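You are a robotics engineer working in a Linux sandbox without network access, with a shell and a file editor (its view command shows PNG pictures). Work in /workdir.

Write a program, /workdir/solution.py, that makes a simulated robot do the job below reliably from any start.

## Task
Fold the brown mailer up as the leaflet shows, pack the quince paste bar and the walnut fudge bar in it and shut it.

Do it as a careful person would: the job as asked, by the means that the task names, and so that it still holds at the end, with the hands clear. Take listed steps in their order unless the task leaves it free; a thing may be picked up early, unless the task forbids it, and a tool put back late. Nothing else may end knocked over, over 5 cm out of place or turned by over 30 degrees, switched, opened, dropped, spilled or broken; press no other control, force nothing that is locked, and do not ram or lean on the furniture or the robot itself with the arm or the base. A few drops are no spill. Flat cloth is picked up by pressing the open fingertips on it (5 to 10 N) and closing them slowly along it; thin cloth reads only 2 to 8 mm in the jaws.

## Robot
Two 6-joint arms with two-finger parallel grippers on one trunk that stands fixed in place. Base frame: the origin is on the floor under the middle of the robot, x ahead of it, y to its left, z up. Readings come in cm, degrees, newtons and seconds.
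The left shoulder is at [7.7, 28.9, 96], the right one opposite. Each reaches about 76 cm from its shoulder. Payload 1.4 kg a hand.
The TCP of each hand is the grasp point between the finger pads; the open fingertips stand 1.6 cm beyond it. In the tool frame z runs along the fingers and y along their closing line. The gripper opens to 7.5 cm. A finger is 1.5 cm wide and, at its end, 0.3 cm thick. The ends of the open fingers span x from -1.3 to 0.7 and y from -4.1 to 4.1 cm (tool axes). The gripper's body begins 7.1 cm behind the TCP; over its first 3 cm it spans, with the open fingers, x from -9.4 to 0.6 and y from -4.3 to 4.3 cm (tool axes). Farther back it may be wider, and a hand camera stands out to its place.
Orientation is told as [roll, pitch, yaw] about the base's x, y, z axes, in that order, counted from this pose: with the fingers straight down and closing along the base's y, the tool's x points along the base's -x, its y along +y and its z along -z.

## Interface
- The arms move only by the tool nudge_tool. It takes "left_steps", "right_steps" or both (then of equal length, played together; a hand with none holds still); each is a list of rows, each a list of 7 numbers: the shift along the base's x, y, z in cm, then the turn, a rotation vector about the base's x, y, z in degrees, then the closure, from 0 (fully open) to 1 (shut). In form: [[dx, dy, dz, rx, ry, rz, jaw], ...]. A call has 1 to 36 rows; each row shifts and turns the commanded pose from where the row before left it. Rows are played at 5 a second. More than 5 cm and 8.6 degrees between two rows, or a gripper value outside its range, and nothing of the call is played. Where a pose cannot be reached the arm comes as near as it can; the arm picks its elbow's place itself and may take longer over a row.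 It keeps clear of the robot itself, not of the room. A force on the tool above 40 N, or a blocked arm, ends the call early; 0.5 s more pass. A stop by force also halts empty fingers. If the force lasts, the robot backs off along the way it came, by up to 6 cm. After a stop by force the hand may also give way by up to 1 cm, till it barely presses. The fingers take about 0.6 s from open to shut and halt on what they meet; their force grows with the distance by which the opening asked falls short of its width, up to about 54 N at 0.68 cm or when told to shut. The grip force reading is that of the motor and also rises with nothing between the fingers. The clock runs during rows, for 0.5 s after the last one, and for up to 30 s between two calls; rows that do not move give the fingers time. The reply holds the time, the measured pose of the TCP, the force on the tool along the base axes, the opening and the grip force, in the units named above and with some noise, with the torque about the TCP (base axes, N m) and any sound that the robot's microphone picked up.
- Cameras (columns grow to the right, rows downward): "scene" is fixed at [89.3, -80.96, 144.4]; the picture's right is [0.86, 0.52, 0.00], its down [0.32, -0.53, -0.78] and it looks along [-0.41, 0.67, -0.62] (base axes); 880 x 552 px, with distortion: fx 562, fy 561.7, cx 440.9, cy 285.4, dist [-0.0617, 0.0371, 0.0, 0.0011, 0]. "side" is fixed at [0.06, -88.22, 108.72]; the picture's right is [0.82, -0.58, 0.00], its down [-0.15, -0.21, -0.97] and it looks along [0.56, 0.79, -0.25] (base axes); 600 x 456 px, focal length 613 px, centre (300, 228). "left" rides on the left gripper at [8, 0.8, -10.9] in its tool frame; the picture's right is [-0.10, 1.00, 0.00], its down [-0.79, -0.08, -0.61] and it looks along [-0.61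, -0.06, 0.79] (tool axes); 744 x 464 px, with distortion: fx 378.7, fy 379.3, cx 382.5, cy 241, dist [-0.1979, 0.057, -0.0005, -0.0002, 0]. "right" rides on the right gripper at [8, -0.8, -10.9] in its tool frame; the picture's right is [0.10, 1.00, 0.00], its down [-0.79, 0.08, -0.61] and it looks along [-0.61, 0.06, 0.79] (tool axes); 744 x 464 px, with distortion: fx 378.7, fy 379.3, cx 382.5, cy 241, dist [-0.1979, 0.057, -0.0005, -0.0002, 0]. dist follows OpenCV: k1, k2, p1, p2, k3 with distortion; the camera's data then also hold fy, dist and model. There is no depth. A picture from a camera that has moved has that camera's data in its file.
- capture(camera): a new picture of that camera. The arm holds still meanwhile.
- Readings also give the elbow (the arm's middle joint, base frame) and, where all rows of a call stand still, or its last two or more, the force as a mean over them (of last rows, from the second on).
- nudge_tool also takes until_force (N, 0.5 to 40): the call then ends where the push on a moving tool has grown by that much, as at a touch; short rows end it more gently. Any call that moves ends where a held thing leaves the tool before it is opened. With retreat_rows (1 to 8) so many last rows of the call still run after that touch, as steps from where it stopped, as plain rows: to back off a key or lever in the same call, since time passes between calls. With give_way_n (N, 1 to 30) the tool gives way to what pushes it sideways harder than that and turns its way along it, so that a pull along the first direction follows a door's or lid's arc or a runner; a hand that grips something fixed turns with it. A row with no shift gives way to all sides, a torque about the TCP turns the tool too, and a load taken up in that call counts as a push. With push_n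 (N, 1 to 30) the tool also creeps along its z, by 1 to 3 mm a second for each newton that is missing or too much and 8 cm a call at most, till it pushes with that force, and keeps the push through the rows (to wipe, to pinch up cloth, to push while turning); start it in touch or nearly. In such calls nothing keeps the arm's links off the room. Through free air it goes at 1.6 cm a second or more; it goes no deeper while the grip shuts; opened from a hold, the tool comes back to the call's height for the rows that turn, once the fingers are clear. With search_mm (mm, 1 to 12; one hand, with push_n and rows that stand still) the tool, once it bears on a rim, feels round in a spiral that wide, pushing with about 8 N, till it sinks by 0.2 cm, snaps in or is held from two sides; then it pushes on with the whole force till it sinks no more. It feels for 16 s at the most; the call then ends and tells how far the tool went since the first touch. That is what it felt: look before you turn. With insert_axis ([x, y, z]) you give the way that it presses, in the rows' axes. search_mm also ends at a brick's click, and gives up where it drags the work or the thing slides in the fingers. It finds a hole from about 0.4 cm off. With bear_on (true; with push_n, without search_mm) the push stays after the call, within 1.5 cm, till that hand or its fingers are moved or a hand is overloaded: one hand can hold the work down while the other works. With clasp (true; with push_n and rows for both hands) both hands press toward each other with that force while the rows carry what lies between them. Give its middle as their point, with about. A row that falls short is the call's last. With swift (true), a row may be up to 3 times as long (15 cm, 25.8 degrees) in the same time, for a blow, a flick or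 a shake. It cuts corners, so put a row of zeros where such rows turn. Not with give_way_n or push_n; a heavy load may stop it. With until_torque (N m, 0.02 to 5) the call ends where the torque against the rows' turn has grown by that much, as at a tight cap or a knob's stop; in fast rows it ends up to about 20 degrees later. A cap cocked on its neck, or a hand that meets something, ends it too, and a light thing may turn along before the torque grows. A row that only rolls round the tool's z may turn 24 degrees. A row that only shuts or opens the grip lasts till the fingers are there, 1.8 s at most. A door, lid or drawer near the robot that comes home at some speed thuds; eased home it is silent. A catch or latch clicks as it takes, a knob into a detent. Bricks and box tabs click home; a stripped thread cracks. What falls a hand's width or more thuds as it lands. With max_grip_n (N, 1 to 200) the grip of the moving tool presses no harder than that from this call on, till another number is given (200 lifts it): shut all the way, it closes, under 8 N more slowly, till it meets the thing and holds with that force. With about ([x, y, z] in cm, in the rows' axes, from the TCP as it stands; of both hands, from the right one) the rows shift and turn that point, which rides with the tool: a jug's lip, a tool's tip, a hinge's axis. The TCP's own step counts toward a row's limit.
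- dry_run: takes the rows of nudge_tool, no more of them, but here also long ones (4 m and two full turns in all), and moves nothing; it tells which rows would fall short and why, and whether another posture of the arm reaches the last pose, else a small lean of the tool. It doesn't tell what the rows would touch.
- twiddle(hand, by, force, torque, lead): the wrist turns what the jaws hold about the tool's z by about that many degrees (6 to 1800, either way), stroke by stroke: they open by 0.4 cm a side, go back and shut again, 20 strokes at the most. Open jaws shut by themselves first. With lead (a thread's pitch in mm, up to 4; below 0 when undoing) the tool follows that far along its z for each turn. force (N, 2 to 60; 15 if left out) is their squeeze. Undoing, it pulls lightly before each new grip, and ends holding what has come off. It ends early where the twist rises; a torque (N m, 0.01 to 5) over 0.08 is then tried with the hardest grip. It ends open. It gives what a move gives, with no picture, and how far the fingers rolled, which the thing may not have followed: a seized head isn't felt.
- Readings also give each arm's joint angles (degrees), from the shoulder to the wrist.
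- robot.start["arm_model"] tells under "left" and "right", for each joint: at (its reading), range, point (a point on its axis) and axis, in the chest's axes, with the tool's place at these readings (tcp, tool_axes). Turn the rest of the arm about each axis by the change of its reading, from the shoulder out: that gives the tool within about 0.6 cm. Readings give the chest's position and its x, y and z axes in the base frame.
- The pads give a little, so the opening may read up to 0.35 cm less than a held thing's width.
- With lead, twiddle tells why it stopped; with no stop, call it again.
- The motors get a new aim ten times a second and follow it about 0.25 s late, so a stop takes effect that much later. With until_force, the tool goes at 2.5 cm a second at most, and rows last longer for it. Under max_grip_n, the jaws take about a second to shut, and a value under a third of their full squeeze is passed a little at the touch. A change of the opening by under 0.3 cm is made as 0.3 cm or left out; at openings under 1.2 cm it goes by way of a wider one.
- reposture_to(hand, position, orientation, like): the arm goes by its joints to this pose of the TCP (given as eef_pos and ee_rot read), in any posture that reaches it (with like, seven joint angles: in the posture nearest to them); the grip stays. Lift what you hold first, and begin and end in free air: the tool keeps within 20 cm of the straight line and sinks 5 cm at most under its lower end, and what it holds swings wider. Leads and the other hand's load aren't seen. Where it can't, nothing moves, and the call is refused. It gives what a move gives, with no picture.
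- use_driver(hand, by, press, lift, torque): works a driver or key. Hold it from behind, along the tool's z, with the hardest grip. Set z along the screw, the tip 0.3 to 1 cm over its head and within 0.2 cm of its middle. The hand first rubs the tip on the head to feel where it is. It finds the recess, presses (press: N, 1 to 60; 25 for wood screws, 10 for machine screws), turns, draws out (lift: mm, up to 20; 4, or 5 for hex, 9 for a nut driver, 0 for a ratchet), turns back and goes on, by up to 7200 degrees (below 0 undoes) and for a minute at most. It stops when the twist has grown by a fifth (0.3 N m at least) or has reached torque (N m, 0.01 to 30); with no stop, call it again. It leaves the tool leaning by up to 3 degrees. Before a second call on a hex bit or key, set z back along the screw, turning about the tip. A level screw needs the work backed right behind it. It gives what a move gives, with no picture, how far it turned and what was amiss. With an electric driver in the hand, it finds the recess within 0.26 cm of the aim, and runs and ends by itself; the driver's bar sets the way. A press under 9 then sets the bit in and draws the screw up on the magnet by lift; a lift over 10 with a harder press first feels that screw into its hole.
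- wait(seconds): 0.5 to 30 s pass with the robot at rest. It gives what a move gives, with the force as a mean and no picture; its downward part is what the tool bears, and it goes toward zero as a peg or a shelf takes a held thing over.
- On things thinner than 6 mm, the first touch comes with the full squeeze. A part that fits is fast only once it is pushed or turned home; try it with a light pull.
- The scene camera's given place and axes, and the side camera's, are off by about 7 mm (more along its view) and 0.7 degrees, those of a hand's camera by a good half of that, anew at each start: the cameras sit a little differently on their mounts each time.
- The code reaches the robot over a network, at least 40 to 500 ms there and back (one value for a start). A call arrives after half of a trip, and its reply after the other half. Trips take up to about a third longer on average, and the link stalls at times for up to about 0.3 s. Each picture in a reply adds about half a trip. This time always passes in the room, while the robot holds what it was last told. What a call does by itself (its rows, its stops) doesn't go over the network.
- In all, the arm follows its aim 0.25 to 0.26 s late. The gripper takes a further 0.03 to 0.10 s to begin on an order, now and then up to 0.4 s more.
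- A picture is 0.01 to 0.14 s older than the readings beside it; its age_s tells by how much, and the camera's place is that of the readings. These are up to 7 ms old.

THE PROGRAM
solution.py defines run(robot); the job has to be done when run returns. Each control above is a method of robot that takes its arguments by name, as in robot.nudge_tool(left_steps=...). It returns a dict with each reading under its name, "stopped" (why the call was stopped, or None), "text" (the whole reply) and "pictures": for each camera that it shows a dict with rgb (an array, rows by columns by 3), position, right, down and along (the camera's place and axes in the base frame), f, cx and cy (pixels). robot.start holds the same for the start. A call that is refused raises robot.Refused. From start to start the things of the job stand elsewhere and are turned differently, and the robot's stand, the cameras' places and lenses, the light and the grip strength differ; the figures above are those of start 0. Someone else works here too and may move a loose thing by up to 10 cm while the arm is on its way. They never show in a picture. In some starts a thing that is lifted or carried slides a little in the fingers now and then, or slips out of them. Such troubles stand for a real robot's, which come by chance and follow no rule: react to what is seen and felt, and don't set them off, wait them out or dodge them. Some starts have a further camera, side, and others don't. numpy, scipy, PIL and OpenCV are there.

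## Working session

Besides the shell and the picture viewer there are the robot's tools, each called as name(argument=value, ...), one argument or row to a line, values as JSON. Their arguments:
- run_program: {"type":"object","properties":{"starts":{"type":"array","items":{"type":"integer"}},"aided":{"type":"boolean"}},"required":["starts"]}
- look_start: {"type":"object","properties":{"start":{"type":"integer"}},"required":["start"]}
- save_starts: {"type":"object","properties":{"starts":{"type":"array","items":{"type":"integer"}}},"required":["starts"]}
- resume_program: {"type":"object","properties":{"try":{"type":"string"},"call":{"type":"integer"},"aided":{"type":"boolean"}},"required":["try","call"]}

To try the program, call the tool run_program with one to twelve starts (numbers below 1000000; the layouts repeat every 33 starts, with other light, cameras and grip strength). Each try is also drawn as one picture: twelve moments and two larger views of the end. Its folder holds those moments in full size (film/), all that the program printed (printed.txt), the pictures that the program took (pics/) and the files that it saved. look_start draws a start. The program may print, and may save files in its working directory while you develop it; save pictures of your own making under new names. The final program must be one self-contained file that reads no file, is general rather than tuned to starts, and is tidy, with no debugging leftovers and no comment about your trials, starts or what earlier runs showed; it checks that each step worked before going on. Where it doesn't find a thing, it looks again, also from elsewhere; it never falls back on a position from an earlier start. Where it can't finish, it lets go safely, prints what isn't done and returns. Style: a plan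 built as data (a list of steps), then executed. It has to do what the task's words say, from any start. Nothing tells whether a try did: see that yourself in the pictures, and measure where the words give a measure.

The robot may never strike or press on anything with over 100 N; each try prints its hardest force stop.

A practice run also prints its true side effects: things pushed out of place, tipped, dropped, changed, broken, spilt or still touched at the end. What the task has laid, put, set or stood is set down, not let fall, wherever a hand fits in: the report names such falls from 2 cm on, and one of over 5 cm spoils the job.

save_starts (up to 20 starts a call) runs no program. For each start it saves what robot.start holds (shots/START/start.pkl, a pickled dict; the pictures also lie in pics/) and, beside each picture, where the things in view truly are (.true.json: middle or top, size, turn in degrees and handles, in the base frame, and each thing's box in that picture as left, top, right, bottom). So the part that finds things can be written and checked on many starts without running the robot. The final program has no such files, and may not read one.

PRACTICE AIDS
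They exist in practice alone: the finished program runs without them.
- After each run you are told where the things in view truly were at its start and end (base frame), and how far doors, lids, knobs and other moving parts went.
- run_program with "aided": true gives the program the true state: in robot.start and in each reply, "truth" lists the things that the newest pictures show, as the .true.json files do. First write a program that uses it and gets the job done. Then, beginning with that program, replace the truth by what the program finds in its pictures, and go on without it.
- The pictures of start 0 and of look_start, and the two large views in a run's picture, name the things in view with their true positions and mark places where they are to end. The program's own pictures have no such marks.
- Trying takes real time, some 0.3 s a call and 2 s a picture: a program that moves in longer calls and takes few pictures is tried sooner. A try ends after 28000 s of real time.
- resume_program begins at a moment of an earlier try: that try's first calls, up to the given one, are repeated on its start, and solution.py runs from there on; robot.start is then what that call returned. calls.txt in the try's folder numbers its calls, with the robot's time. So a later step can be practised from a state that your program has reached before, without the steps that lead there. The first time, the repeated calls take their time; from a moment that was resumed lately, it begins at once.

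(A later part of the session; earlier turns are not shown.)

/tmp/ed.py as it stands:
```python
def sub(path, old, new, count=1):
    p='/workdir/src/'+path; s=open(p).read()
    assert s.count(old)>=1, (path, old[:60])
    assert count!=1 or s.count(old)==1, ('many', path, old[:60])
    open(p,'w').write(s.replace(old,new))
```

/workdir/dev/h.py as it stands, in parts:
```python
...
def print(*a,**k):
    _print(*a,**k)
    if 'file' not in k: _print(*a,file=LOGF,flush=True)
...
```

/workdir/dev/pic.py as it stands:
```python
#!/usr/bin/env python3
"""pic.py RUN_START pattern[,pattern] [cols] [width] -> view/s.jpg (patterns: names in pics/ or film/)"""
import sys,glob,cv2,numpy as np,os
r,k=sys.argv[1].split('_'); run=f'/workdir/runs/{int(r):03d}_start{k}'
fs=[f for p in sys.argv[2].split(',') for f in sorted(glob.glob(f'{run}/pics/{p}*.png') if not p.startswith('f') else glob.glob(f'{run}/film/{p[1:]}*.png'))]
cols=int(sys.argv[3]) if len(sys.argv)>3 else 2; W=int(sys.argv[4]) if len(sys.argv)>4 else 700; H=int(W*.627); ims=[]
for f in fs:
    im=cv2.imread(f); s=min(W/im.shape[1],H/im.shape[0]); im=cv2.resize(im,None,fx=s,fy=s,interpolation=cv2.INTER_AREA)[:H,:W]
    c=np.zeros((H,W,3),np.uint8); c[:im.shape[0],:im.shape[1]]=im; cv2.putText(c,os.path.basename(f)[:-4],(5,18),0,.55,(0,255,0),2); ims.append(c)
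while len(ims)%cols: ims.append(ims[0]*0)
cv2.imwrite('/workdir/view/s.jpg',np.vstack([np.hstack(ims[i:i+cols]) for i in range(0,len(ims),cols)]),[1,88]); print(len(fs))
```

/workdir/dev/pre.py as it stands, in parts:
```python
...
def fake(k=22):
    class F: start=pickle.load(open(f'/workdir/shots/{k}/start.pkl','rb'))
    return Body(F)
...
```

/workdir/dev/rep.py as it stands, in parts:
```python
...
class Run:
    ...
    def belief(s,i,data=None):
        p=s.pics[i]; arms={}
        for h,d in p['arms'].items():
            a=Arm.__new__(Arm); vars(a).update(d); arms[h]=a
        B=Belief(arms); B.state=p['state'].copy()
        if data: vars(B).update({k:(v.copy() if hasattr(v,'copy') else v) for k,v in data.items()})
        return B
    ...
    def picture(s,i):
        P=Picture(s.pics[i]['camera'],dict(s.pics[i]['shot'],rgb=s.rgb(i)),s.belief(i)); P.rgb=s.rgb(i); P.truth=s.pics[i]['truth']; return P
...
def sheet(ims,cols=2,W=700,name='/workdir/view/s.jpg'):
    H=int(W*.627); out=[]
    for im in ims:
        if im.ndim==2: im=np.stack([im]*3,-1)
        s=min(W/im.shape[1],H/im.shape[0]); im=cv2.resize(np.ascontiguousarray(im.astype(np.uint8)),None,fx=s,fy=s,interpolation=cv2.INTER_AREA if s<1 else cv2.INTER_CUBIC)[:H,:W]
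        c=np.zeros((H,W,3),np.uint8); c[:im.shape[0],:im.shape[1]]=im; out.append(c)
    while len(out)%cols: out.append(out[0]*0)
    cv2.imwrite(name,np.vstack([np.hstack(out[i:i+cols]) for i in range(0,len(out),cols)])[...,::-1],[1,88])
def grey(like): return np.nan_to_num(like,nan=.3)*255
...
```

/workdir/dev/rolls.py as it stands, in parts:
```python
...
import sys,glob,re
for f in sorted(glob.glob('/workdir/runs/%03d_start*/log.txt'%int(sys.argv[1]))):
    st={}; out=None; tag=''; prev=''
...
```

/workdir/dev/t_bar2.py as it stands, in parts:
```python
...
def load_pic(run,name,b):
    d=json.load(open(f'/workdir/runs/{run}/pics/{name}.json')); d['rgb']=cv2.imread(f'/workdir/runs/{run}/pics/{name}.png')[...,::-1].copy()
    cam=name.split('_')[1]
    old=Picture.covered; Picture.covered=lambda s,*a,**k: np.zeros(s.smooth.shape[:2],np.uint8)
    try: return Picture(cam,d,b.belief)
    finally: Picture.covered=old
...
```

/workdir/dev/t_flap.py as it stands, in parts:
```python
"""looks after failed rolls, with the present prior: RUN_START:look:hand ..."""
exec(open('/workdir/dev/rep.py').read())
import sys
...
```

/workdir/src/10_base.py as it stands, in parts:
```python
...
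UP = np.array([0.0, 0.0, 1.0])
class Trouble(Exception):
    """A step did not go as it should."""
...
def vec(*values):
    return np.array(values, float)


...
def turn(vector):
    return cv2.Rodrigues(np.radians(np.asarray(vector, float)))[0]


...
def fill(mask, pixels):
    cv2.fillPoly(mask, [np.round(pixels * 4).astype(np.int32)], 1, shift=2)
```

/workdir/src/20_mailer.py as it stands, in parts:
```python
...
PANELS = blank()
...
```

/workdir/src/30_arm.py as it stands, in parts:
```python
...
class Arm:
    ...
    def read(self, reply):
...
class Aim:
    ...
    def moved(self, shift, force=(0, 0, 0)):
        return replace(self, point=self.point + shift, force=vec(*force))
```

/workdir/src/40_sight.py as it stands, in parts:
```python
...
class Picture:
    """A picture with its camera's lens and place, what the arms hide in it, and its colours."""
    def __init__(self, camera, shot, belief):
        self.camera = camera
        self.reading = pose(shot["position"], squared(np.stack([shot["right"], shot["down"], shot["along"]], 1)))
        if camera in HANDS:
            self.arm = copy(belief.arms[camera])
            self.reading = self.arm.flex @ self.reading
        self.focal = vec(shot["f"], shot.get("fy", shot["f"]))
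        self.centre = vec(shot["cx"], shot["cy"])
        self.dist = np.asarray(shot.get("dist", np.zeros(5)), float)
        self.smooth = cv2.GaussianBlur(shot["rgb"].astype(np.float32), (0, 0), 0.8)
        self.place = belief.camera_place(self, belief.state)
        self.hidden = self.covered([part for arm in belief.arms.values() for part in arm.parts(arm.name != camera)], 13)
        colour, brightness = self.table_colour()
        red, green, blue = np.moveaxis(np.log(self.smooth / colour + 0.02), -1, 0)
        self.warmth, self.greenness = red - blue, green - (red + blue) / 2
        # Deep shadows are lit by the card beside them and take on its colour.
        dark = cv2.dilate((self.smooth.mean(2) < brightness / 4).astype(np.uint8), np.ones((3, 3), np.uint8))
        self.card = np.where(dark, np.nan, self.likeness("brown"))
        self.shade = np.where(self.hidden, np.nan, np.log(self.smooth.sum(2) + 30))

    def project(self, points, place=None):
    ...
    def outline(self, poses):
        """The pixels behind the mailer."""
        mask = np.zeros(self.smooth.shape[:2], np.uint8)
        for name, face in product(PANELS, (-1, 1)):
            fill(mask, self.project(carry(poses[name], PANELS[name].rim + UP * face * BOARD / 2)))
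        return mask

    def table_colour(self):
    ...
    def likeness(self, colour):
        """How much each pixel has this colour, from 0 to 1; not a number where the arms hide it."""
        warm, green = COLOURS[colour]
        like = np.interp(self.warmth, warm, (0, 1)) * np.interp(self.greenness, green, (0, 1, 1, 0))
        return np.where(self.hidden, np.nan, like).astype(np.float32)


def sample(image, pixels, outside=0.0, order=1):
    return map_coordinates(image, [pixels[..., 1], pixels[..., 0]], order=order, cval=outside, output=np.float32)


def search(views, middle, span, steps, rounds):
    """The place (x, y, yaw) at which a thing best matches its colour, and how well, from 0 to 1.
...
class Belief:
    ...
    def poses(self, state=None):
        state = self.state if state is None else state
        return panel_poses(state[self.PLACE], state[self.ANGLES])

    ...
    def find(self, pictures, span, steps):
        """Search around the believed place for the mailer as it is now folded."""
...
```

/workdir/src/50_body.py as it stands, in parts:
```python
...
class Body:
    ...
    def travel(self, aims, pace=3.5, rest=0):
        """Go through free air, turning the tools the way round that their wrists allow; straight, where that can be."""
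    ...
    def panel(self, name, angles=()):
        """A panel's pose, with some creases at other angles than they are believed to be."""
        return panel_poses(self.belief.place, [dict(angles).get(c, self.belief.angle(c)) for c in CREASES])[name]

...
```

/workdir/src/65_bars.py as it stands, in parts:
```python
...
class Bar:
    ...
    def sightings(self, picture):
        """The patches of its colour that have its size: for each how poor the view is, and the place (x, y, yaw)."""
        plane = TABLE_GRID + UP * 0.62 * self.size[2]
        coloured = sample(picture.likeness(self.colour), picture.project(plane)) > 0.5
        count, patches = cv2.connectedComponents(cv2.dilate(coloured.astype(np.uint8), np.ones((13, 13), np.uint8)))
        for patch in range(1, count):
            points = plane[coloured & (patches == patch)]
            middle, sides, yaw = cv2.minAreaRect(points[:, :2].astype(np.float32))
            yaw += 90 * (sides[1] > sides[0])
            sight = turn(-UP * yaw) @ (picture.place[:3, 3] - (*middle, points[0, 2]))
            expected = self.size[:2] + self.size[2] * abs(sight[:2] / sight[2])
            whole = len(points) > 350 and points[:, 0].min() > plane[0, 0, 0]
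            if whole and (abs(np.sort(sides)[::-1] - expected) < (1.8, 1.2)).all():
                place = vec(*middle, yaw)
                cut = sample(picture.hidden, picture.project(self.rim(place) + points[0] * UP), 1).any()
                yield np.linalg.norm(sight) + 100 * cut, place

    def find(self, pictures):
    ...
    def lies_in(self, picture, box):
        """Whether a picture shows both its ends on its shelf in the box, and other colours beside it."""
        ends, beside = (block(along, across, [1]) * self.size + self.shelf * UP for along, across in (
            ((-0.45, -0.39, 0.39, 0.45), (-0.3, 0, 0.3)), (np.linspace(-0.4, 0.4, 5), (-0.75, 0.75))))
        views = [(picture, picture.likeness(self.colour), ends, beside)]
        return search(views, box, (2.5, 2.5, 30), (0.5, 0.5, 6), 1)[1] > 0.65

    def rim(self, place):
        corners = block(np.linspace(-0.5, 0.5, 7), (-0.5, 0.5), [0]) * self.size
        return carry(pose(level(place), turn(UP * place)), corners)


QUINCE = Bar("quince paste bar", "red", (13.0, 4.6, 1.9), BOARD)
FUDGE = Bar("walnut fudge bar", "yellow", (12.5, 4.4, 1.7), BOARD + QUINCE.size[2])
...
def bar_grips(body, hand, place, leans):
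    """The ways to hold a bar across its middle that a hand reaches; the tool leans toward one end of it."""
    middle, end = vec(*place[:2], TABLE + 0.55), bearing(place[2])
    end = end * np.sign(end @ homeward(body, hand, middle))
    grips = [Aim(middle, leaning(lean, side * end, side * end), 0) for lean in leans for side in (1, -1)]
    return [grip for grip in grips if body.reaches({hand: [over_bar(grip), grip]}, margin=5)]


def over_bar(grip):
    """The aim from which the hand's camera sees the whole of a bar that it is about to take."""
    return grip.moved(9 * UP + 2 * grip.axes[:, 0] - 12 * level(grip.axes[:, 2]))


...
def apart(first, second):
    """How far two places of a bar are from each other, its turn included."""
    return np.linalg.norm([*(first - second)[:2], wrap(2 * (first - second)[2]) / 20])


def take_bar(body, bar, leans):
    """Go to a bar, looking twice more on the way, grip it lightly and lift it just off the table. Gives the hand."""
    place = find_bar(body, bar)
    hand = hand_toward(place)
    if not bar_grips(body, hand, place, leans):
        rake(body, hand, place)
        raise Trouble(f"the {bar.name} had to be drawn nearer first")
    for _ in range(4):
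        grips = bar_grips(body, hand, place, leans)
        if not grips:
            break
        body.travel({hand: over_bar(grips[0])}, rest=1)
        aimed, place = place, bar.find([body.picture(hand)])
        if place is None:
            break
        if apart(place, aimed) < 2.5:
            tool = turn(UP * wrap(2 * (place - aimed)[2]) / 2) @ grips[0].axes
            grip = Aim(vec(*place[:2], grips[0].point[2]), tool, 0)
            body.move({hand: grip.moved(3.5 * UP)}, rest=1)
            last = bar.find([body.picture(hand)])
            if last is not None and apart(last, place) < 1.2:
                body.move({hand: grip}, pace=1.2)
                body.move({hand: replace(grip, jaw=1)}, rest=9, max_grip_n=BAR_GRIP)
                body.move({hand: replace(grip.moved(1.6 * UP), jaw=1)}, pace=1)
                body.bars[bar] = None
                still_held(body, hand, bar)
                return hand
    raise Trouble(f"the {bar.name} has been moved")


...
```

```bash
cd /workdir; cp -r src dev/src_081; python3 - <<'E'
exec(open('/tmp/ed.py').read())
sub('40_sight.py','''        self.warmth, self.greenness = red - blue, green - (red + blue) / 2
''','''        self.warmth, self.greenness = red - blue, green - (red + blue) / 2
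        # Where glare has washed the colours out, yellow shows only as a lack of blue.
        self.washed = {"yellow": (self.smooth[..., 1] > 232) & (green - blue > 0.06)}
''')
sub('40_sight.py','''        return np.where(self.hidden, np.nan, like).astype(np.float32)
''','''        return np.where(self.hidden, np.nan, np.maximum(like, self.washed.get(colour, 0))).astype(np.float32)
''')
E
cat > dev/t_bar3.py <<'E'
exec(open('/workdir/dev/rep.py').read())
import sys,re,collections
C=collections.Counter(); ERR=collections.defaultdict(list)
for name in sys.argv[1:]:
    R=Run(name); lines=[l for l in open(R.dir+'/log.txt') if l.startswith(' bar ')]; done=set()
    for l in lines:
        ids=tuple(map(int,re.search(r'\[([\d, ]+)\]',l)[1].split(','))); bar=QUINCE if 'quince' in l else FUDGE
        if (ids,bar) in done or bar is QUINCE and not os.environ.get('Q'): continue
        done.add((ids,bar)); t=R.pics[ids[-1]]['truth'].get(bar.name)
        if not t: continue
        tp=np.r_[t['centre'][:2],t['yaw']]
        for gain in (1,1.2,1.45):
            ps=[]
            for i in ids:
                rgb=np.minimum(R.rgb(i)*gain,253).astype(np.uint8); ps.append(Picture(R.pics[i]['camera'],dict(R.pics[i]['shot'],rgb=rgb),R.belief(i)))
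            new=bar.find(ps)
            for p in ps: p.washed={}
            old=bar.find(ps)
            for k,p in (('new',new),('old',old)):
                key=(gain,'close' if len(ids)==1 else 'far',k); C[key+('n',)]+=1
                if p is None: C[key+('miss',)]+=1
                else: ERR[key].append(apart(p,tp))
            if (new is None and (old is not None or len(ids)==1)) or (new is not None and apart(new,tp)>1.5): print(name,ids,gain,'new',new,'old',old,'true',tp)
for key in sorted(ERR): print(key,C[key+('n',)],'miss',C[key+('miss',)],'err med %.2f max %.2f'%(np.median(ERR[key]),max(ERR[key])))
E
python3 dev/t_bar2.py 2>&1 | sed -n 2,4p; (python3 dev/t_bar3.py 78_{0,1,2,4,7,9,11,12,13,14,24,28} > /tmp/a.txt 2>&1 &  python3 dev/t_bar3.py 77_{3,5,16} 65_{6,8,10,19,22,31} 64_{15,27} 62_21 > /tmp/b.txt 2>&1; wait); cat /tmp/a.txt /tmp/b.txt
```

```text
(array([158.4, 151.7, 140. ], dtype=float32), np.float32(196.67755))
619 ((45.04668426513672, -35.331302642822266), (15.040531158447266, 4.722662448883057), 78.9964599609375)
60 [31.  26.2 22.4] 0.18 -0.02 0.00 [17.2 10.9  7.7]
78_24 (18, 19, 20) 1.45 new [ 28.  -10.9 164.8] old [ 31.7 -32.4  81.1] true [ 31.2 -32.3 -98. ]
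(1, 'close', 'new') 44 miss 0 err med 0.61 max 1.40
(1, 'close', 'old') 44 miss 0 err med 0.61 max 1.40
(1, 'far', 'new') 32 miss 1 err med 0.50 max 1.35
(1, 'far', 'old') 32 miss 6 err med 0.55 max 1.09
(1.2, 'close', 'new') 44 miss 0 err med 0.62 max 1.40
(1.2, 'close', 'old') 44 miss 0 err med 0.60 max 1.40
(1.2, 'far', 'new') 32 miss 0 err med 0.54 max 1.36
(1.2, 'far', 'old') 32 miss 11 err med 0.56 max 1.09
(1.45, 'close', 'new') 44 miss 0 err med 0.61 max 1.40
(1.45, 'close', 'old') 44 miss 0 err med 0.61 max 1.40
(1.45, 'far', 'new') 32 miss 3 err med 0.53 max 23.15
(1.45, 'far', 'old') 32 miss 16 err med 0.60 max 49.74
77_5 (20,) 1.45 new None old None true [36.4 -8.1 27. ]
77_5 (21,) 1.45 new None old None true [36.4 -8.1 27. ]
77_5 (22,) 1.45 new None old [36.7 -8.3 26.6] true [36.4 -8.1 27. ]
77_5 (80, 81, 82) 1.45 new [ 43.8 -42.9 180. ] old None true [ 42.4 -41.8   0. ]
65_6 (27,) 1.45 new None old [ 44.2 -37.1   7.4] true [ 43.2 -37.    7. ]
65_6 (28,) 1 new None old None true [ 43.2 -37.    7. ]
65_6 (28,) 1.2 new None old None true [ 43.2 -37.    7. ]
65_6 (28,) 1.45 new None old None true [ 43.2 -37.    7. ]
65_6 (29,) 1.45 new None old [ 44.2 -37.1   6.9] true [ 43.2 -37.    7. ]
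65_6 (30,) 1 new None old None true [ 43.2 -37.    7. ]
65_6 (30,) 1.2 new None old None true [ 43.2 -37.    7. ]
65_6 (30,) 1.45 new None old None true [ 43.2 -37.    7. ]
65_6 (31,) 1.45 new None old [ 44.2 -37.1   7. ] true [ 43.2 -37.    7. ]
65_6 (32,) 1 new None old None true [ 43.2 -37.    7. ]
65_6 (32,) 1.2 new None old None true [ 43.2 -37.    7. ]
65_6 (32,) 1.45 new None old None true [ 43.2 -37.    7. ]
65_6 (34,) 1 new None old None true [ 43.2 -37.    7. ]
65_6 (34,) 1.2 new None old None true [ 43.2 -37.    7. ]
65_6 (34,) 1.45 new [ 41.4 -22.1  56.3] old None true [ 43.2 -37.    7. ]
65_6 (38,) 1.45 new None old [ 44.3 -37.1   7.1] true [ 43.2 -37.    7. ]
65_6 (39,) 1 new None old None true [ 43.2 -37.    7. ]
65_6 (39,) 1.2 new None old None true [ 43.2 -37.    7. ]
65_6 (39,) 1.45 new None old None true [ 43.2 -37.    7. ]
65_6 (41,) 1 new [ 44.6 -36.7  12.2] old [ 44.6 -36.7  12.2] true [ 43.2 -37.    7. ]
65_6 (41,) 1.2 new None old None true [ 43.2 -37.    7. ]
65_6 (41,) 1.45 new None old None true [ 43.2 -37.    7. ]
65_8 (24, 25, 26) 1.2 new [ 56.  -57.7 156.8] old None true [ 55.3 -56.3 -24. ]
65_10 (21, 22, 23) 1.45 new None old [ 54.2 -23.2 104. ] true [ 54.1 -23.6 -77. ]
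65_10 (24,) 1.45 new None old [ 54.3 -23.2 103.7] true [ 54.1 -23.6 -77. ]
65_10 (25,) 1.45 new None old [ 54.5 -23.8 102.9] true [ 54.1 -23.6 -77. ]
65_31 (22,) 1.45 new None old None true [  40.5  -32.8 -169. ]
64_15 (21, 22, 23) 1 new [ 30.4 -14.8 109.3] old [ 40.9 -38.4  62.3] true [ 40.2 -38.2  62. ]
64_15 (21, 22, 23) 1.2 new [ 71.1 -24.  134. ] old [ 40.9 -38.4  62.2] true [ 40.2 -38.2  62. ]
64_15 (99,) 1 new [40.5  1.2 90. ] old [40.5  1.2 90. ] true [39.8 -0.6 90. ]
64_15 (99,) 1.2 new [40.6  1.2 91. ] old [40.6  1.2 91. ] true [39.8 -0.6 90. ]
64_15 (99,) 1.45 new [40.6  1.2 91. ] old [40.6  1.2 91. ] true [39.8 -0.6 90. ]
64_27 (22,) 1 new [ 49.5 -39.5  92.2] old [ 49.5 -39.5  92.2] true [ 49.8 -38.  -87. ]
64_27 (22,) 1.2 new [ 49.5 -39.5  92.2] old [ 49.5 -39.5  92.2] true [ 49.8 -38.  -87. ]
64_27 (22,) 1.45 new [ 49.5 -39.5  92.2] old [ 49.5 -39.5  92.2] true [ 49.8 -38.  -87. ]
64_27 (90,) 1 new None old None true [40.7  0.8 89. ]
64_27 (90,) 1.2 new None old None true [40.7  0.8 89. ]
64_27 (90,) 1.45 new None old None true [40.7  0.8 89. ]
64_27 (94,) 1 new None old None true [40.7  0.8 89. ]
64_27 (94,) 1.2 new None old None true [40.7  0.8 89. ]
64_27 (94,) 1.45 new None old None true [40.7  0.8 89. ]
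64_27 (95, 96, 97) 1 new [42.   3.9 87.3] old [42.   3.9 87.3] true [40.7  0.8 89. ]
64_27 (95, 96, 97) 1.2 new [42.1  3.9 88.3] old [42.1  3.9 88.3] true [40.7  0.8 89. ]
64_27 (95, 96, 97) 1.45 new [42.1  3.9 88.3] old [42.1  3.9 88.3] true [40.7  0.8 89. ]
64_27 (98,) 1 new None old None true [40.8  0.8 89. ]
64_27 (98,) 1.2 new None old None true [40.8  0.8 89. ]
64_27 (98,) 1.45 new None old None true [40.8  0.8 89. ]
64_27 (99, 100, 101) 1 new [41.9  4.1 88.9] old [41.9  4.1 88.9] true [40.8  0.8 89. ]
64_27 (99, 100, 101) 1.2 new [41.9  4.1 88.8] old [41.9  4.1 88.8] true [40.8  0.8 89. ]
64_27 (99, 100, 101) 1.45 new [41.9  4.1 88.8] old [41.9  4.1 88.8] true [40.8  0.8 89. ]
64_27 (102,) 1 new None old None true [40.8  0.8 89. ]
64_27 (102,) 1.2 new None old None true [40.8  0.8 89. ]
64_27 (102,) 1.45 new None old None true [40.8  0.8 89. ]
64_27 (103, 104, 105) 1 new [42.2  3.8 87.1] old [42.2  3.8 87.1] true [40.8  0.8 89. ]
64_27 (103, 104, 105) 1.2 new [42.2  3.9 87.1] old [42.2  3.9 87.1] true [40.8  0.8 89. ]
64_27 (103, 104, 105) 1.45 new [42.2  3.8 87.2] old [42.2  3.8 87.2] true [40.8  0.8 89. ]
64_27 (106,) 1 new None old None true [40.8  0.8 89. ]
64_27 (106,) 1.2 new None old None true [40.8  0.8 89. ]
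64_27 (106,) 1.45 new None old None true [40.8  0.8 89. ]
62_21 (108,) 1 new [42.2  0.5 92.2] old [42.2  0.5 92.2] true [41.8 -1.4 92. ]
62_21 (108,) 1.2 new [42.2  0.5 92.2] old [42.2  0.5 92.2] true [41.8 -1.4 92. ]
62_21 (108,) 1.45 new None old None true [41.8 -1.4 92. ]
62_21 (109, 110, 111) 1 new [43.   2.3 91. ] old [43.   2.3 91. ] true [41.8 -1.4 92. ]
62_21 (109, 110, 111) 1.2 new [43.   2.3 91. ] old [43.   2.3 91. ] true [41.8 -1.4 92. ]
62_21 (109, 110, 111) 1.45 new None old [43.   2.3 91.1] true [41.8 -1.4 92. ]
62_21 (112,) 1 new None old None true [41.8 -1.4 92. ]
62_21 (112,) 1.2 new None old None true [41.8 -1.4 92. ]
62_21 (112,) 1.45 new None old None true [41.8 -1.4 92. ]
62_21 (113, 114, 115) 1 new [42.6  2.7 91. ] old [42.6  2.7 91. ] true [41.8 -1.4 92. ]
62_21 (113, 114, 115) 1.2 new [42.6  2.7 91. ] old [42.6  2.7 91. ] true [41.8 -1.4 92. ]
62_21 (113, 114, 115) 1.45 new [42.6  2.6 91. ] old [42.6  2.6 91. ] true [41.8 -1.4 92. ]
62_21 (116,) 1 new None old None true [41.8 -1.4 92. ]
62_21 (116,) 1.2 new None old None true [41.8 -1.4 92. ]
62_21 (116,) 1.45 new None old None true [41.8 -1.4 92. ]
62_21 (117, 118, 119) 1 new [42.9  2.5 90. ] old [42.9  2.5 90. ] true [41.8 -1.4 92. ]
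62_21 (117, 118, 119) 1.2 new [42.9  2.5 90. ] old [42.9  2.5 90. ] true [41.8 -1.4 92. ]
62_21 (117, 118, 119) 1.45 new [42.9  2.4 90. ] old [42.9  2.4 90. ] true [41.8 -1.4 92. ]
62_21 (120,) 1 new None old None true [41.8 -1.4 92. ]
62_21 (120,) 1.2 new None old None true [41.8 -1.4 92. ]
62_21 (120,) 1.45 new None old None true [41.8 -1.4 92. ]
(1, 'close', 'new') 65 miss 13 err med 0.70 max 1.96
(1, 'close', 'old') 65 miss 13 err med 0.70 max 1.96
(1, 'far', 'new') 43 miss 5 err med 0.56 max 25.79
(1, 'far', 'old') 43 miss 10 err med 0.58 max 4.14
(1.2, 'close', 'new') 65 miss 14 err med 0.71 max 1.99
(1.2, 'close', 'old') 65 miss 15 err med 0.70 max 1.99
(1.2, 'far', 'new') 43 miss 0 err med 0.60 max 34.73
(1.2, 'far', 'old') 43 miss 13 err med 0.59 max 4.14
(1.45, 'close', 'new') 65 miss 24 err med 0.72 max 15.76
(1.45, 'close', 'old') 65 miss 20 err med 0.72 max 1.99
(1.45, 'far', 'new') 43 miss 4 err med 0.65 max 4.06
(1.45, 'far', 'old') 43 miss 17 err med 0.64 max 4.06
```

```bash
cd /workdir; cp dev/src_081/40_sight.py src/; python3 - <<'E'
exec(open('/tmp/ed.py').read())
sub('40_sight.py','''        return np.where(self.hidden, np.nan, like).astype(np.float32)
''','''        return np.where(self.hidden, np.nan, like).astype(np.float32)

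    def likenesses(self, colour):
        """The likeness to a colour and, for yellow, a wider one: where glare washes it out, it only lacks blue."""
        like = self.likeness(colour)
        washed = (self.smooth[..., 1] > 232) & (self.greenness + self.warmth / 2 > 0.06)
        return [like, np.maximum(like, washed)] if colour == "yellow" else [like]
''')
sub('65_bars.py','''        coloured = sample(picture.likeness(self.colour), picture.project(plane)) > 0.5
        count, patches = cv2.connectedComponents(cv2.dilate(coloured.astype(np.uint8), np.ones((13, 13), np.uint8)))
        for patch in range(1, count):
            points = plane[coloured & (patches == patch)]
            middle, sides, yaw = cv2.minAreaRect(points[:, :2].astype(np.float32))
            yaw += 90 * (sides[1] > sides[0])
            sight = turn(-UP * yaw) @ (picture.place[:3, 3] - (*middle, points[0, 2]))
            expected = self.size[:2] + self.size[2] * abs(sight[:2] / sight[2])
            whole = len(points) > 350 and points[:, 0].min() > plane[0, 0, 0]
            if whole and (abs(np.sort(sides)[::-1] - expected) < (1.8, 1.2)).all():
                place = vec(*middle, yaw)
                cut = sample(picture.hidden, picture.project(self.rim(place) + points[0] * UP), 1).any()
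                yield np.linalg.norm(sight) + 100 * cut, place
''','''        masks = [sample(like, picture.project(plane)) > 0.5 for like in picture.likenesses(self.colour)]
        for washed, coloured in enumerate(masks):
            count, patches = cv2.connectedComponents(cv2.dilate(coloured.astype(np.uint8), np.ones((13, 13), np.uint8)))
            for patch in (patches == number for number in range(1, count)):
                points = plane[coloured & patch]
                middle, sides, yaw = cv2.minAreaRect(points[:, :2].astype(np.float32))
                yaw += 90 * (sides[1] > sides[0])
                sight = turn(-UP * yaw) @ (picture.place[:3, 3] - (*middle, points[0, 2]))
                expected = self.size[:2] + self.size[2] * abs(sight[:2] / sight[2])
                whole = len(points) > 350 and masks[0][patch].sum() > 150 and points[:, 0].min() > plane[0, 0, 0]
                if whole and (abs(np.sort(sides)[::-1] - expected) < (1.8, 1.2)).all():
                    place = vec(*middle, yaw)
                    cut = sample(picture.hidden, picture.project(self.rim(place) + points[0] * UP), 1).any()
                    yield np.linalg.norm(sight) + 100 * cut + 200 * washed, place
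''')
sub('65_bars.py','''        views = [(picture, picture.likeness(self.colour), ends, beside)]
        return search(views, box, (2.5, 2.5, 30), (0.5, 0.5, 6), 1)[1] > 0.65
''','''        return any(search([(picture, like, ends, beside)], box, (2.5, 2.5, 30), (0.5, 0.5, 6), 1)[1] > 0.65
                   for like in picture.likenesses(self.colour))
''')
E
sed -i 's/for p in ps: p.washed={}/for p in ps: p.likenesses=lambda c,p=p:[p.likeness(c)]/' dev/t_bar3.py
sed -i "s/if not t: continue/if not t or t['centre'][2]>75.1: continue/" dev/t_bar3.py
(python3 dev/t_bar3.py 78_{0,1,2,4,7,9,11,12,13,14,24,28} > /tmp/a.txt 2>&1 &  python3 dev/t_bar3.py 77_{3,5,16} 65_{6,8,10,19,22,31} 64_{15,27} 62_21 > /tmp/b.txt 2>&1; wait); cat /tmp/a.txt /tmp/b.txt
python3 - <<'E'
exec(open('/workdir/dev/rep.py').read())
R=Run('65_6'); ims=[]
for i in (27,28,41): 
    P=R.picture(i); ims+= [P.rgb,grey(P.likenesses('yellow')[1])]
sheet(ims,2,640)
E
```

```text
78_1 (18, 19, 20) 1.45 new [72.  -9.8 90. ] old [72.  -9.8 90. ] true [ 46.  -40.2 -36. ]
78_2 (88, 89, 90) 1.45 new [ 43.3 -41.8 180. ] old None true [  41.7  -41.9 -180. ]
78_14 (85, 86, 87) 1.45 new [42.3  7.7  2.2] old [42.3  7.7  2.2] true [ 42.8 -42.    0. ]
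(1, 'close', 'new') 44 miss 0 err med 0.61 max 1.40
(1, 'close', 'old') 44 miss 0 err med 0.61 max 1.40
(1, 'far', 'new') 32 miss 1 err med 0.53 max 1.21
(1, 'far', 'old') 32 miss 6 err med 0.55 max 1.09
(1.2, 'close', 'new') 44 miss 0 err med 0.60 max 1.40
(1.2, 'close', 'old') 44 miss 0 err med 0.60 max 1.40
(1.2, 'far', 'new') 32 miss 3 err med 0.56 max 1.36
(1.2, 'far', 'old') 32 miss 11 err med 0.56 max 1.09
(1.45, 'close', 'new') 44 miss 0 err med 0.61 max 1.40
(1.45, 'close', 'old') 44 miss 0 err med 0.61 max 1.40
(1.45, 'far', 'new') 32 miss 5 err med 0.53 max 49.74
(1.45, 'far', 'old') 32 miss 16 err med 0.60 max 49.74
77_5 (20,) 1.45 new None old None true [36.4 -8.1 27. ]
77_5 (21,) 1.45 new None old None true [36.4 -8.1 27. ]
77_5 (80, 81, 82) 1.45 new [ 43.8 -42.9 180. ] old None true [ 42.4 -41.8   0. ]
65_6 (28,) 1 new None old None true [ 43.2 -37.    7. ]
65_6 (28,) 1.2 new None old None true [ 43.2 -37.    7. ]
65_6 (28,) 1.45 new None old None true [ 43.2 -37.    7. ]
65_6 (30,) 1 new None old None true [ 43.2 -37.    7. ]
65_6 (30,) 1.2 new None old None true [ 43.2 -37.    7. ]
65_6 (30,) 1.45 new None old None true [ 43.2 -37.    7. ]
65_6 (32,) 1 new None old None true [ 43.2 -37.    7. ]
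65_6 (32,) 1.2 new None old None true [ 43.2 -37.    7. ]
65_6 (32,) 1.45 new None old None true [ 43.2 -37.    7. ]
65_6 (34,) 1 new None old None true [ 43.2 -37.    7. ]
65_6 (34,) 1.2 new None old None true [ 43.2 -37.    7. ]
65_6 (34,) 1.45 new None old None true [ 43.2 -37.    7. ]
65_6 (39,) 1 new None old None true [ 43.2 -37.    7. ]
65_6 (39,) 1.2 new None old None true [ 43.2 -37.    7. ]
65_6 (39,) 1.45 new None old None true [ 43.2 -37.    7. ]
65_6 (41,) 1 new [ 44.6 -36.7  12.2] old [ 44.6 -36.7  12.2] true [ 43.2 -37.    7. ]
65_6 (41,) 1.2 new None old None true [ 43.2 -37.    7. ]
65_6 (41,) 1.45 new None old None true [ 43.2 -37.    7. ]
65_8 (24, 25, 26) 1.2 new [ 56.  -57.7 156.8] old None true [ 55.3 -56.3 -24. ]
65_31 (22,) 1.45 new None old None true [  40.5  -32.8 -169. ]
64_27 (22,) 1 new [ 49.5 -39.5  92.2] old [ 49.5 -39.5  92.2] true [ 49.8 -38.  -87. ]
64_27 (22,) 1.2 new [ 49.5 -39.5  92.2] old [ 49.5 -39.5  92.2] true [ 49.8 -38.  -87. ]
(1, 'close', 'new') 55 miss 5 err med 0.68 max 1.56
(1, 'close', 'old') 55 miss 5 err med 0.68 max 1.56
(1, 'far', 'new') 37 miss 5 err med 0.54 max 0.84
(1, 'far', 'old') 37 miss 10 err med 0.56 max 0.84
(1.2, 'close', 'new') 55 miss 6 err med 0.67 max 1.54
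(1.2, 'close', 'old') 55 miss 7 err med 0.68 max 1.54
(1.2, 'far', 'new') 37 miss 0 err med 0.57 max 1.56
(1.2, 'far', 'old') 37 miss 13 err med 0.56 max 0.83
(1.45, 'close', 'new') 55 miss 9 err med 0.68 max 1.48
(1.45, 'close', 'old') 55 miss 11 err med 0.71 max 1.48
(1.45, 'far', 'new') 37 miss 4 err med 0.59 max 1.78
(1.45, 'far', 'old') 37 miss 17 err med 0.54 max 0.82
```

View /workdir/view/s.jpg

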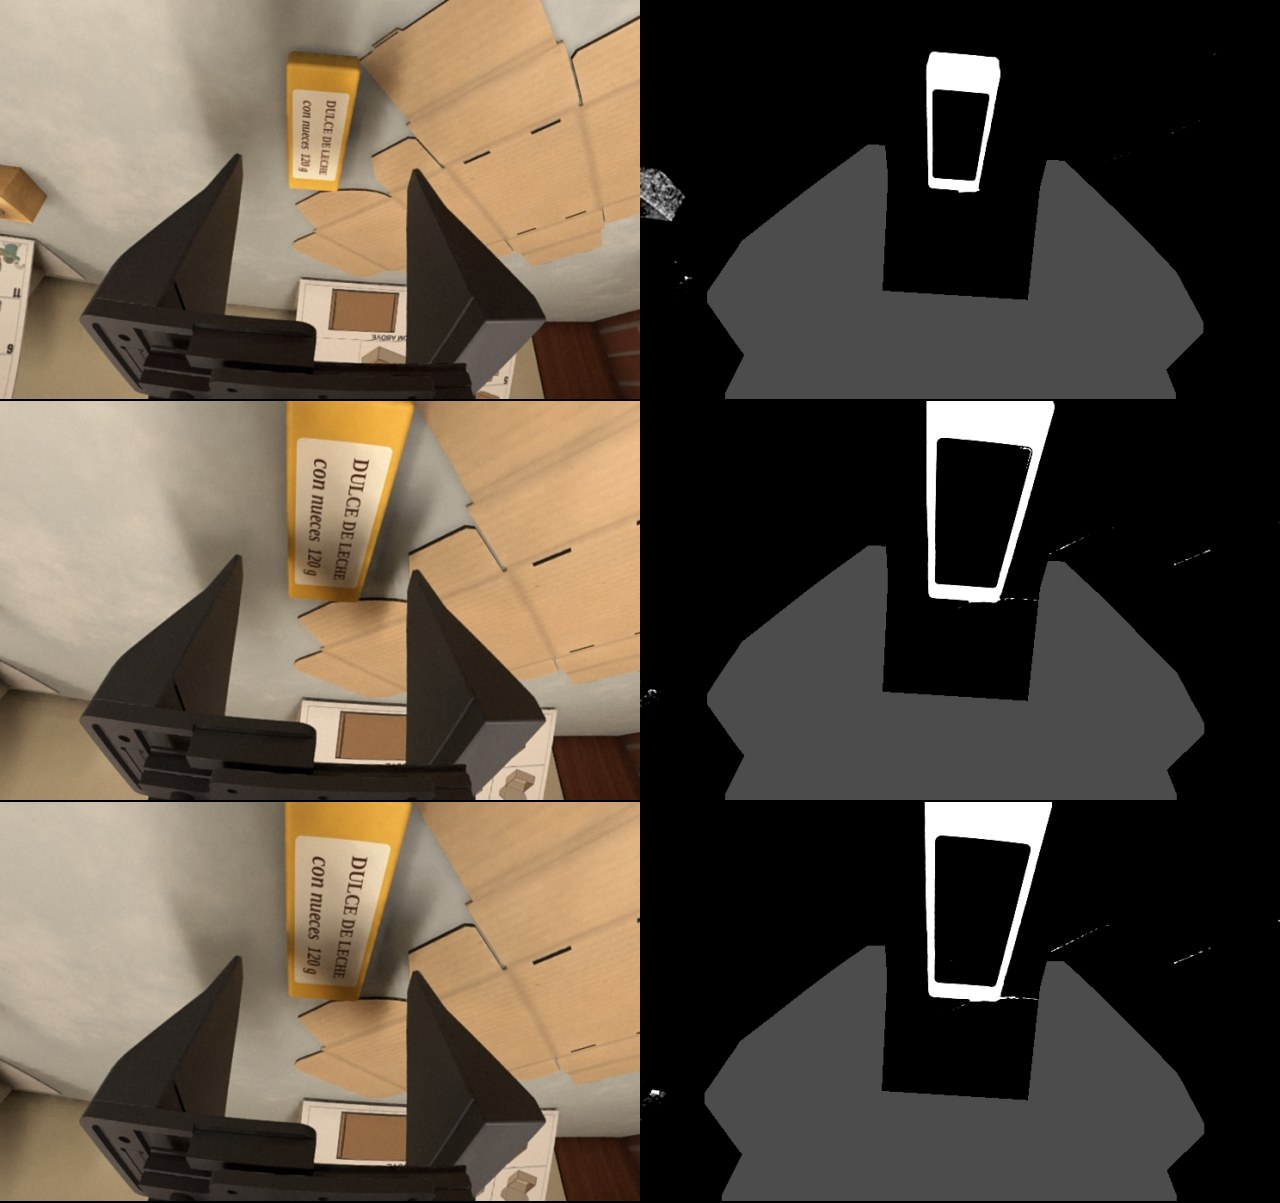

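```bash
cd /workdir; python3 - <<'E'
exec(open('/tmp/ed.py').read())
sub('40_sight.py','''        """The likeness to a colour and, for yellow, a wider one: where glare washes it out, it only lacks blue."""
        like = self.likeness(colour)
        washed = (self.smooth[..., 1] > 232) & (self.greenness + self.warmth / 2 > 0.06)
        return [like, np.maximum(like, washed)] if colour == "yellow" else [like]
''','''        """The likeness to a colour: without thin lines, as it is, and with the yellow that glare has washed out."""
        like = self.likeness(colour)
        solid = cv2.morphologyEx(np.nan_to_num(like), cv2.MORPH_OPEN, np.ones((3, 3), np.uint8))
        washed = (self.smooth[..., 1] > 232) & (self.greenness + self.warmth / 2 > 0.06) & (colour == "yellow")
        return np.minimum(like, solid), like, np.maximum(like, washed)
''')
sub('65_bars.py','''        for washed, coloured in enumerate(masks):
            count, patches = cv2.connectedComponents(cv2.dilate(coloured.astype(np.uint8), np.ones((13, 13), np.uint8)))
''','''        for coloured, doubt in zip(masks, (0, 5, 200)):
            count, patches = cv2.connectedComponents(cv2.dilate(np.uint8(coloured), np.ones((13, 13), np.uint8)))
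''')
sub('65_bars.py','masks[0][patch].sum() > 150','masks[1][patch].sum() > 150')
sub('65_bars.py','100 * cut + 200 * washed, place','100 * cut + doubt, place')
E
sed -i 's/p.likenesses=lambda c,p=p:\[p.likeness(c)\]/p.likenesses=lambda c,p=p:[p.likeness(c)]*2/' dev/t_bar3.py
(Q=1 python3 dev/t_bar3.py 78_{0,1,2,4,7,9,11,12,13,14,24,28} > /tmp/a.txt 2>&1 &  Q=1 python3 dev/t_bar3.py 77_{3,5,16} 65_{6,8,10,19,22,31} 64_{15,27} 62_21 > /tmp/b.txt 2>&1; wait); cat /tmp/a.txt /tmp/b.txt
```

```text
78_1 (18, 19, 20) 1.45 new [72.  -9.8 90. ] old [72.  -9.8 90. ] true [ 46.  -40.2 -36. ]
78_2 (88, 89, 90) 1 new [ 43.7  -9.4 168.9] old None true [  41.7  -41.9 -180. ]
78_2 (88, 89, 90) 1.45 new [ 43.3 -41.8 180. ] old None true [  41.7  -41.9 -180. ]
78_4 (86, 87, 88) 1 new [ 42.8  39.8 180. ] old [ 42.8  39.8 180. ] true [ 42.6  41.4 179. ]
78_4 (86, 87, 88) 1.2 new [ 42.8  39.8 180. ] old [ 42.8  39.8 180. ] true [ 42.6  41.4 179. ]
78_4 (86, 87, 88) 1.45 new [ 42.8  39.8 180. ] old [ 42.8  39.8 180. ] true [ 42.6  41.4 179. ]
78_7 (16,) 1 new [45.  22.4 10. ] old [45.  22.4 10. ] true [44.  21.2  9. ]
78_7 (16,) 1.2 new [45.  22.4 10. ] old [45.  22.4 10. ] true [44.  21.2  9. ]
78_7 (16,) 1.45 new [45.  22.4  9.9] old [45.  22.4  9.9] true [44.  21.2  9. ]
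78_14 (85, 86, 87) 1.45 new [42.3  7.7  2.2] old [42.3  7.7  2.2] true [ 42.8 -42.    0. ]
78_28 (88, 89, 90) 1.2 new [ 43.2 -39.8 162.5] old [ 42.7 -41.2 180. ] true [ 42.9 -41.4   1. ]
(1, 'close', 'new') 98 miss 0 err med 0.76 max 1.54
(1, 'close', 'old') 98 miss 0 err med 0.77 max 1.59
(1, 'far', 'new') 64 miss 6 err med 0.60 max 32.57
(1, 'far', 'old') 64 miss 12 err med 0.61 max 1.62
(1.2, 'close', 'new') 98 miss 0 err med 0.76 max 1.59
(1.2, 'close', 'old') 98 miss 0 err med 0.77 max 1.59
(1.2, 'far', 'new') 64 miss 9 err med 0.66 max 2.50
(1.2, 'far', 'old') 64 miss 17 err med 0.63 max 1.62
(1.45, 'close', 'new') 98 miss 0 err med 0.77 max 1.58
(1.45, 'close', 'old') 98 miss 0 err med 0.78 max 1.58
(1.45, 'far', 'new') 64 miss 12 err med 0.62 max 49.74
(1.45, 'far', 'old') 64 miss 23 err med 0.81 max 49.74
77_3 (13, 14, 15) 1 new [55.6 17.9 95.2] old [55.6 17.9 95.2] true [ 55.   19.3 -84. ]
77_3 (13, 14, 15) 1.2 new [55.6 17.9 95.4] old [55.6 17.9 95.4] true [ 55.   19.3 -84. ]
77_3 (13, 14, 15) 1.45 new [55.6 17.9 95.4] old [55.6 17.9 95.4] true [ 55.   19.3 -84. ]
77_3 (86,) 1 new [ 42.8  42.  180. ] old [ 42.8  42.  180. ] true [41.4 41.4  0. ]
77_3 (86,) 1.2 new [ 42.8  42.  180. ] old [ 42.8  42.  180. ] true [41.4 41.4  0. ]
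77_3 (86,) 1.45 new [ 42.8  42.  180. ] old [ 42.8  42.  180. ] true [41.4 41.4  0. ]
77_3 (87,) 1 new [ 43.2  41.7 180. ] old [ 43.2  41.7 180. ] true [41.4 41.4  0. ]
77_3 (87,) 1.2 new [ 43.2  41.7 180. ] old [ 43.2  41.7 180. ] true [41.4 41.4  0. ]
77_3 (87,) 1.45 new [43.3 41.8  0. ] old [43.3 41.8  0. ] true [41.4 41.4  0. ]
77_5 (20,) 1.45 new None old None true [36.4 -8.1 27. ]
77_5 (21,) 1.45 new None old None true [36.4 -8.1 27. ]
77_5 (80, 81, 82) 1.45 new [ 43.8 -42.9 180. ] old None true [ 42.4 -41.8   0. ]
77_16 (16,) 1.2 new None old None true [  44.4   39.8 -162. ]
77_16 (17, 18, 19) 1.2 new [45.1 38.7  7.9] old [45.  39.5 15.9] true [  44.4   39.8 -162. ]
65_6 (41,) 1 new [ 44.6 -36.7  12.2] old [ 44.6 -36.7  12.2] true [ 43.2 -37.    7. ]
65_6 (41,) 1.45 new [ 44.6 -36.8  11.3] old None true [ 43.2 -37.    7. ]
65_8 (24, 25, 26) 1.2 new [ 56.  -57.7 156.8] old None true [ 55.3 -56.3 -24. ]
64_15 (89, 90, 91) 1.2 new [ 43.7 -11.9 164.3] old None true [ 41.9 -41.8   0. ]
64_27 (13, 14, 15) 1 new [ 44.8  18.5 108.4] old [ 44.8  18.5 108.4] true [ 45.3  20.6 -72. ]
64_27 (13, 14, 15) 1.2 new [ 44.9  18.5 108.4] old [ 44.9  18.5 108.4] true [ 45.3  20.6 -72. ]
64_27 (13, 14, 15) 1.45 new [ 44.8  18.5 108.4] old [ 44.8  18.5 108.4] true [ 45.3  20.6 -72. ]
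64_27 (22,) 1 new [ 49.5 -39.5  92.2] old [ 49.5 -39.5  92.2] true [ 49.8 -38.  -87. ]
64_27 (22,) 1.2 new [ 49.5 -39.5  92.2] old [ 49.5 -39.5  92.2] true [ 49.8 -38.  -87. ]
64_27 (74,) 1 new None old None true [42.8 42.   0. ]
64_27 (74,) 1.2 new None old None true [42.8 42.   0. ]
64_27 (74,) 1.45 new None old None true [42.8 42.   0. ]
(1, 'close', 'new') 106 miss 1 err med 0.76 max 1.82
(1, 'close', 'old') 106 miss 7 err med 0.72 max 1.82
(1, 'far', 'new') 79 miss 15 err med 0.61 max 2.17
(1, 'far', 'old') 79 miss 20 err med 0.63 max 2.17
(1.2, 'close', 'new') 106 miss 2 err med 0.76 max 1.82
(1.2, 'close', 'old') 106 miss 9 err med 0.72 max 1.82
(1.2, 'far', 'new') 79 miss 10 err med 0.67 max 30.00
(1.2, 'far', 'old') 79 miss 23 err med 0.64 max 2.20
(1.45, 'close', 'new') 106 miss 3 err med 0.77 max 1.94
(1.45, 'close', 'old') 106 miss 13 err med 0.75 max 1.94
(1.45, 'far', 'new') 79 miss 14 err med 0.66 max 2.17
(1.45, 'far', 'old') 79 miss 27 err med 0.68 max 2.17
```

```bash
cd /workdir; python3 - <<'E'
exec(open('/tmp/ed.py').read())
sub('40_sight.py','''        for name, face in product(PANELS, (-1, 1)):
            fill(mask,''','''        for name, face in product(poses, (-1, 1)):
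            fill(mask,''')
sub('40_sight.py','''        """The pixels behind the mailer."""''','''        """The pixels behind panels of the mailer."""''')
sub('40_sight.py','''        colour, brightness = self.table_colour()
''','''        self.standing = self.outline({name: panel for name, panel in belief.poses().items() if panel[2, 2] < 0.9})
        colour, brightness = self.table_colour()
''')
sub('65_bars.py','''                if whole and (abs(np.sort(sides)[::-1] - expected) < (1.8, 1.2)).all():
''','''                on_table = sample(picture.standing, picture.project(points)).mean() < 0.4
                if whole and on_table and (abs(np.sort(sides)[::-1] - expected) < (1.8, 1.2)).all():
''')
E
(Q=1 python3 dev/t_bar3.py 78_{0,1,2,4,7,9,11,12,13,14,24,28} > /tmp/a.txt 2>&1 &  Q=1 python3 dev/t_bar3.py 77_{3,5,16} 65_{6,8,10,19,22,31} 64_{15,27} 62_21 > /tmp/b.txt 2>&1; wait); cat /tmp/a.txt /tmp/b.txt | grep -v "^78_4\|^78_7\|^77_3\|^64_27"; python3 - <<'E'
exec(open('/workdir/dev/t_bar2.py').read().split("if __name__")[0])
b=fake(23)
for n in ('062_right','065_right','088_right'):
    P=load_pic('081_start122',n,b); print(n,list(FUDGE.sightings(P)))
E
```

```text
78_1 (18, 19, 20) 1.45 new [72.  -9.8 90. ] old [72.  -9.8 90. ] true [ 46.  -40.2 -36. ]
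78_2 (88, 89, 90) 1.45 new [ 43.3 -41.8 180. ] old None true [  41.7  -41.9 -180. ]
78_28 (88, 89, 90) 1.2 new [ 43.2 -39.8 162.5] old [ 42.7 -41.2 180. ] true [ 42.9 -41.4   1. ]
(1, 'close', 'new') 98 miss 0 err med 0.76 max 1.54
(1, 'close', 'old') 98 miss 0 err med 0.77 max 1.59
(1, 'far', 'new') 64 miss 7 err med 0.59 max 1.62
(1, 'far', 'old') 64 miss 12 err med 0.61 max 1.62
(1.2, 'close', 'new') 98 miss 0 err med 0.76 max 1.59
(1.2, 'close', 'old') 98 miss 0 err med 0.77 max 1.59
(1.2, 'far', 'new') 64 miss 9 err med 0.66 max 2.50
(1.2, 'far', 'old') 64 miss 17 err med 0.63 max 1.62
(1.45, 'close', 'new') 98 miss 0 err med 0.77 max 1.58
(1.45, 'close', 'old') 98 miss 0 err med 0.78 max 1.58
(1.45, 'far', 'new') 64 miss 12 err med 0.60 max 40.36
(1.45, 'far', 'old') 64 miss 23 err med 0.66 max 40.36
77_5 (20,) 1.45 new None old None true [36.4 -8.1 27. ]
77_5 (21,) 1.45 new None old None true [36.4 -8.1 27. ]
77_5 (80, 81, 82) 1.45 new [ 43.8 -42.9 180. ] old None true [ 42.4 -41.8   0. ]
77_16 (16,) 1.2 new None old None true [  44.4   39.8 -162. ]
77_16 (17, 18, 19) 1.2 new [45.1 38.7  7.9] old [45.  39.5 15.9] true [  44.4   39.8 -162. ]
65_6 (41,) 1 new [ 44.6 -36.7  12.2] old [ 44.6 -36.7  12.2] true [ 43.2 -37.    7. ]
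65_6 (41,) 1.45 new [ 44.6 -36.8  11.3] old None true [ 43.2 -37.    7. ]
65_8 (24, 25, 26) 1.2 new [ 56.  -57.7 156.8] old None true [ 55.3 -56.3 -24. ]
(1, 'close', 'new') 106 miss 1 err med 0.76 max 1.82
(1, 'close', 'old') 106 miss 7 err med 0.72 max 1.82
(1, 'far', 'new') 79 miss 15 err med 0.61 max 2.17
(1, 'far', 'old') 79 miss 20 err med 0.63 max 2.17
(1.2, 'close', 'new') 106 miss 2 err med 0.76 max 1.82
(1.2, 'close', 'old') 106 miss 9 err med 0.72 max 1.82
(1.2, 'far', 'new') 79 miss 10 err med 0.67 max 2.20
(1.2, 'far', 'old') 79 miss 23 err med 0.64 max 2.20
(1.45, 'close', 'new') 106 miss 3 err med 0.77 max 1.94
(1.45, 'close', 'old') 106 miss 13 err med 0.75 max 1.94
(1.45, 'far', 'new') 79 miss 14 err med 0.66 max 2.17
(1.45, 'far', 'old') 79 miss 27 err med 0.68 max 2.17
062_right [(np.float64(38.735462300523956), array([ 42.7, -35.5,  80.5])), (np.float64(43.735462300523956), array([ 42.7, -35.5,  80.5])), (np.float64(238.84305179398157), array([ 42.9, -35.3,  79.7]))]
065_right [(np.float64(223.61958875182535), array([ 45. , -35.3,  79. ]))]
088_right [(np.float64(224.01542588500013), array([ 44.9, -35.8,  81.3]))]
```

```bash
cd /workdir; python3 - <<'E'
exec(open('/tmp/ed.py').read())
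sub('65_bars.py','''    for _ in range(4):
        grips = bar_grips(body, hand, place, leans)
        if not grips:
            break
        body.travel({hand: over_bar(grips[0])}, rest=1)
        aimed, place = place, bar.find([body.picture(hand)])
        if place is None:
            break
        if apart(place, aimed) < 2.5:
''','''    for higher in (0, 5, 0, 3):
        grips = bar_grips(body, hand, place, leans)
        if not grips:
            break
        body.travel({hand: over_bar(grips[0]).moved(higher * UP)}, rest=1)
        seen = bar.find([body.picture(hand)])
        if seen is None:
            continue
        aimed, place = place, seen
        if apart(place, aimed) < 2.5:
''')
sub('65_bars.py','raise Trouble(f"the {bar.name} has been moved")','raise Trouble(f"the {bar.name} is not where it was seen")')
E
dev/go.sh; python3 dev/pic.py 081_131 'f07,f08,f09,f10' 2 640; ls runs/081_start131/film; cat runs/081_start131/printed.txt | tail -5
```

```text
4
00_0s.png
01_56s.png
02_111s.png
03_238s.png
04_354s.png
05_471s.png
06_587s.png
07_695s.png
08_804s.png
09_923s.png
10_993s.png
11_1049s.png
pack the walnut fudge bar: the walnut fudge bar had to be drawn nearer first
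pack the walnut fudge bar: the walnut fudge bar had to be drawn nearer first
The mailer is folded, packed and shut.
```

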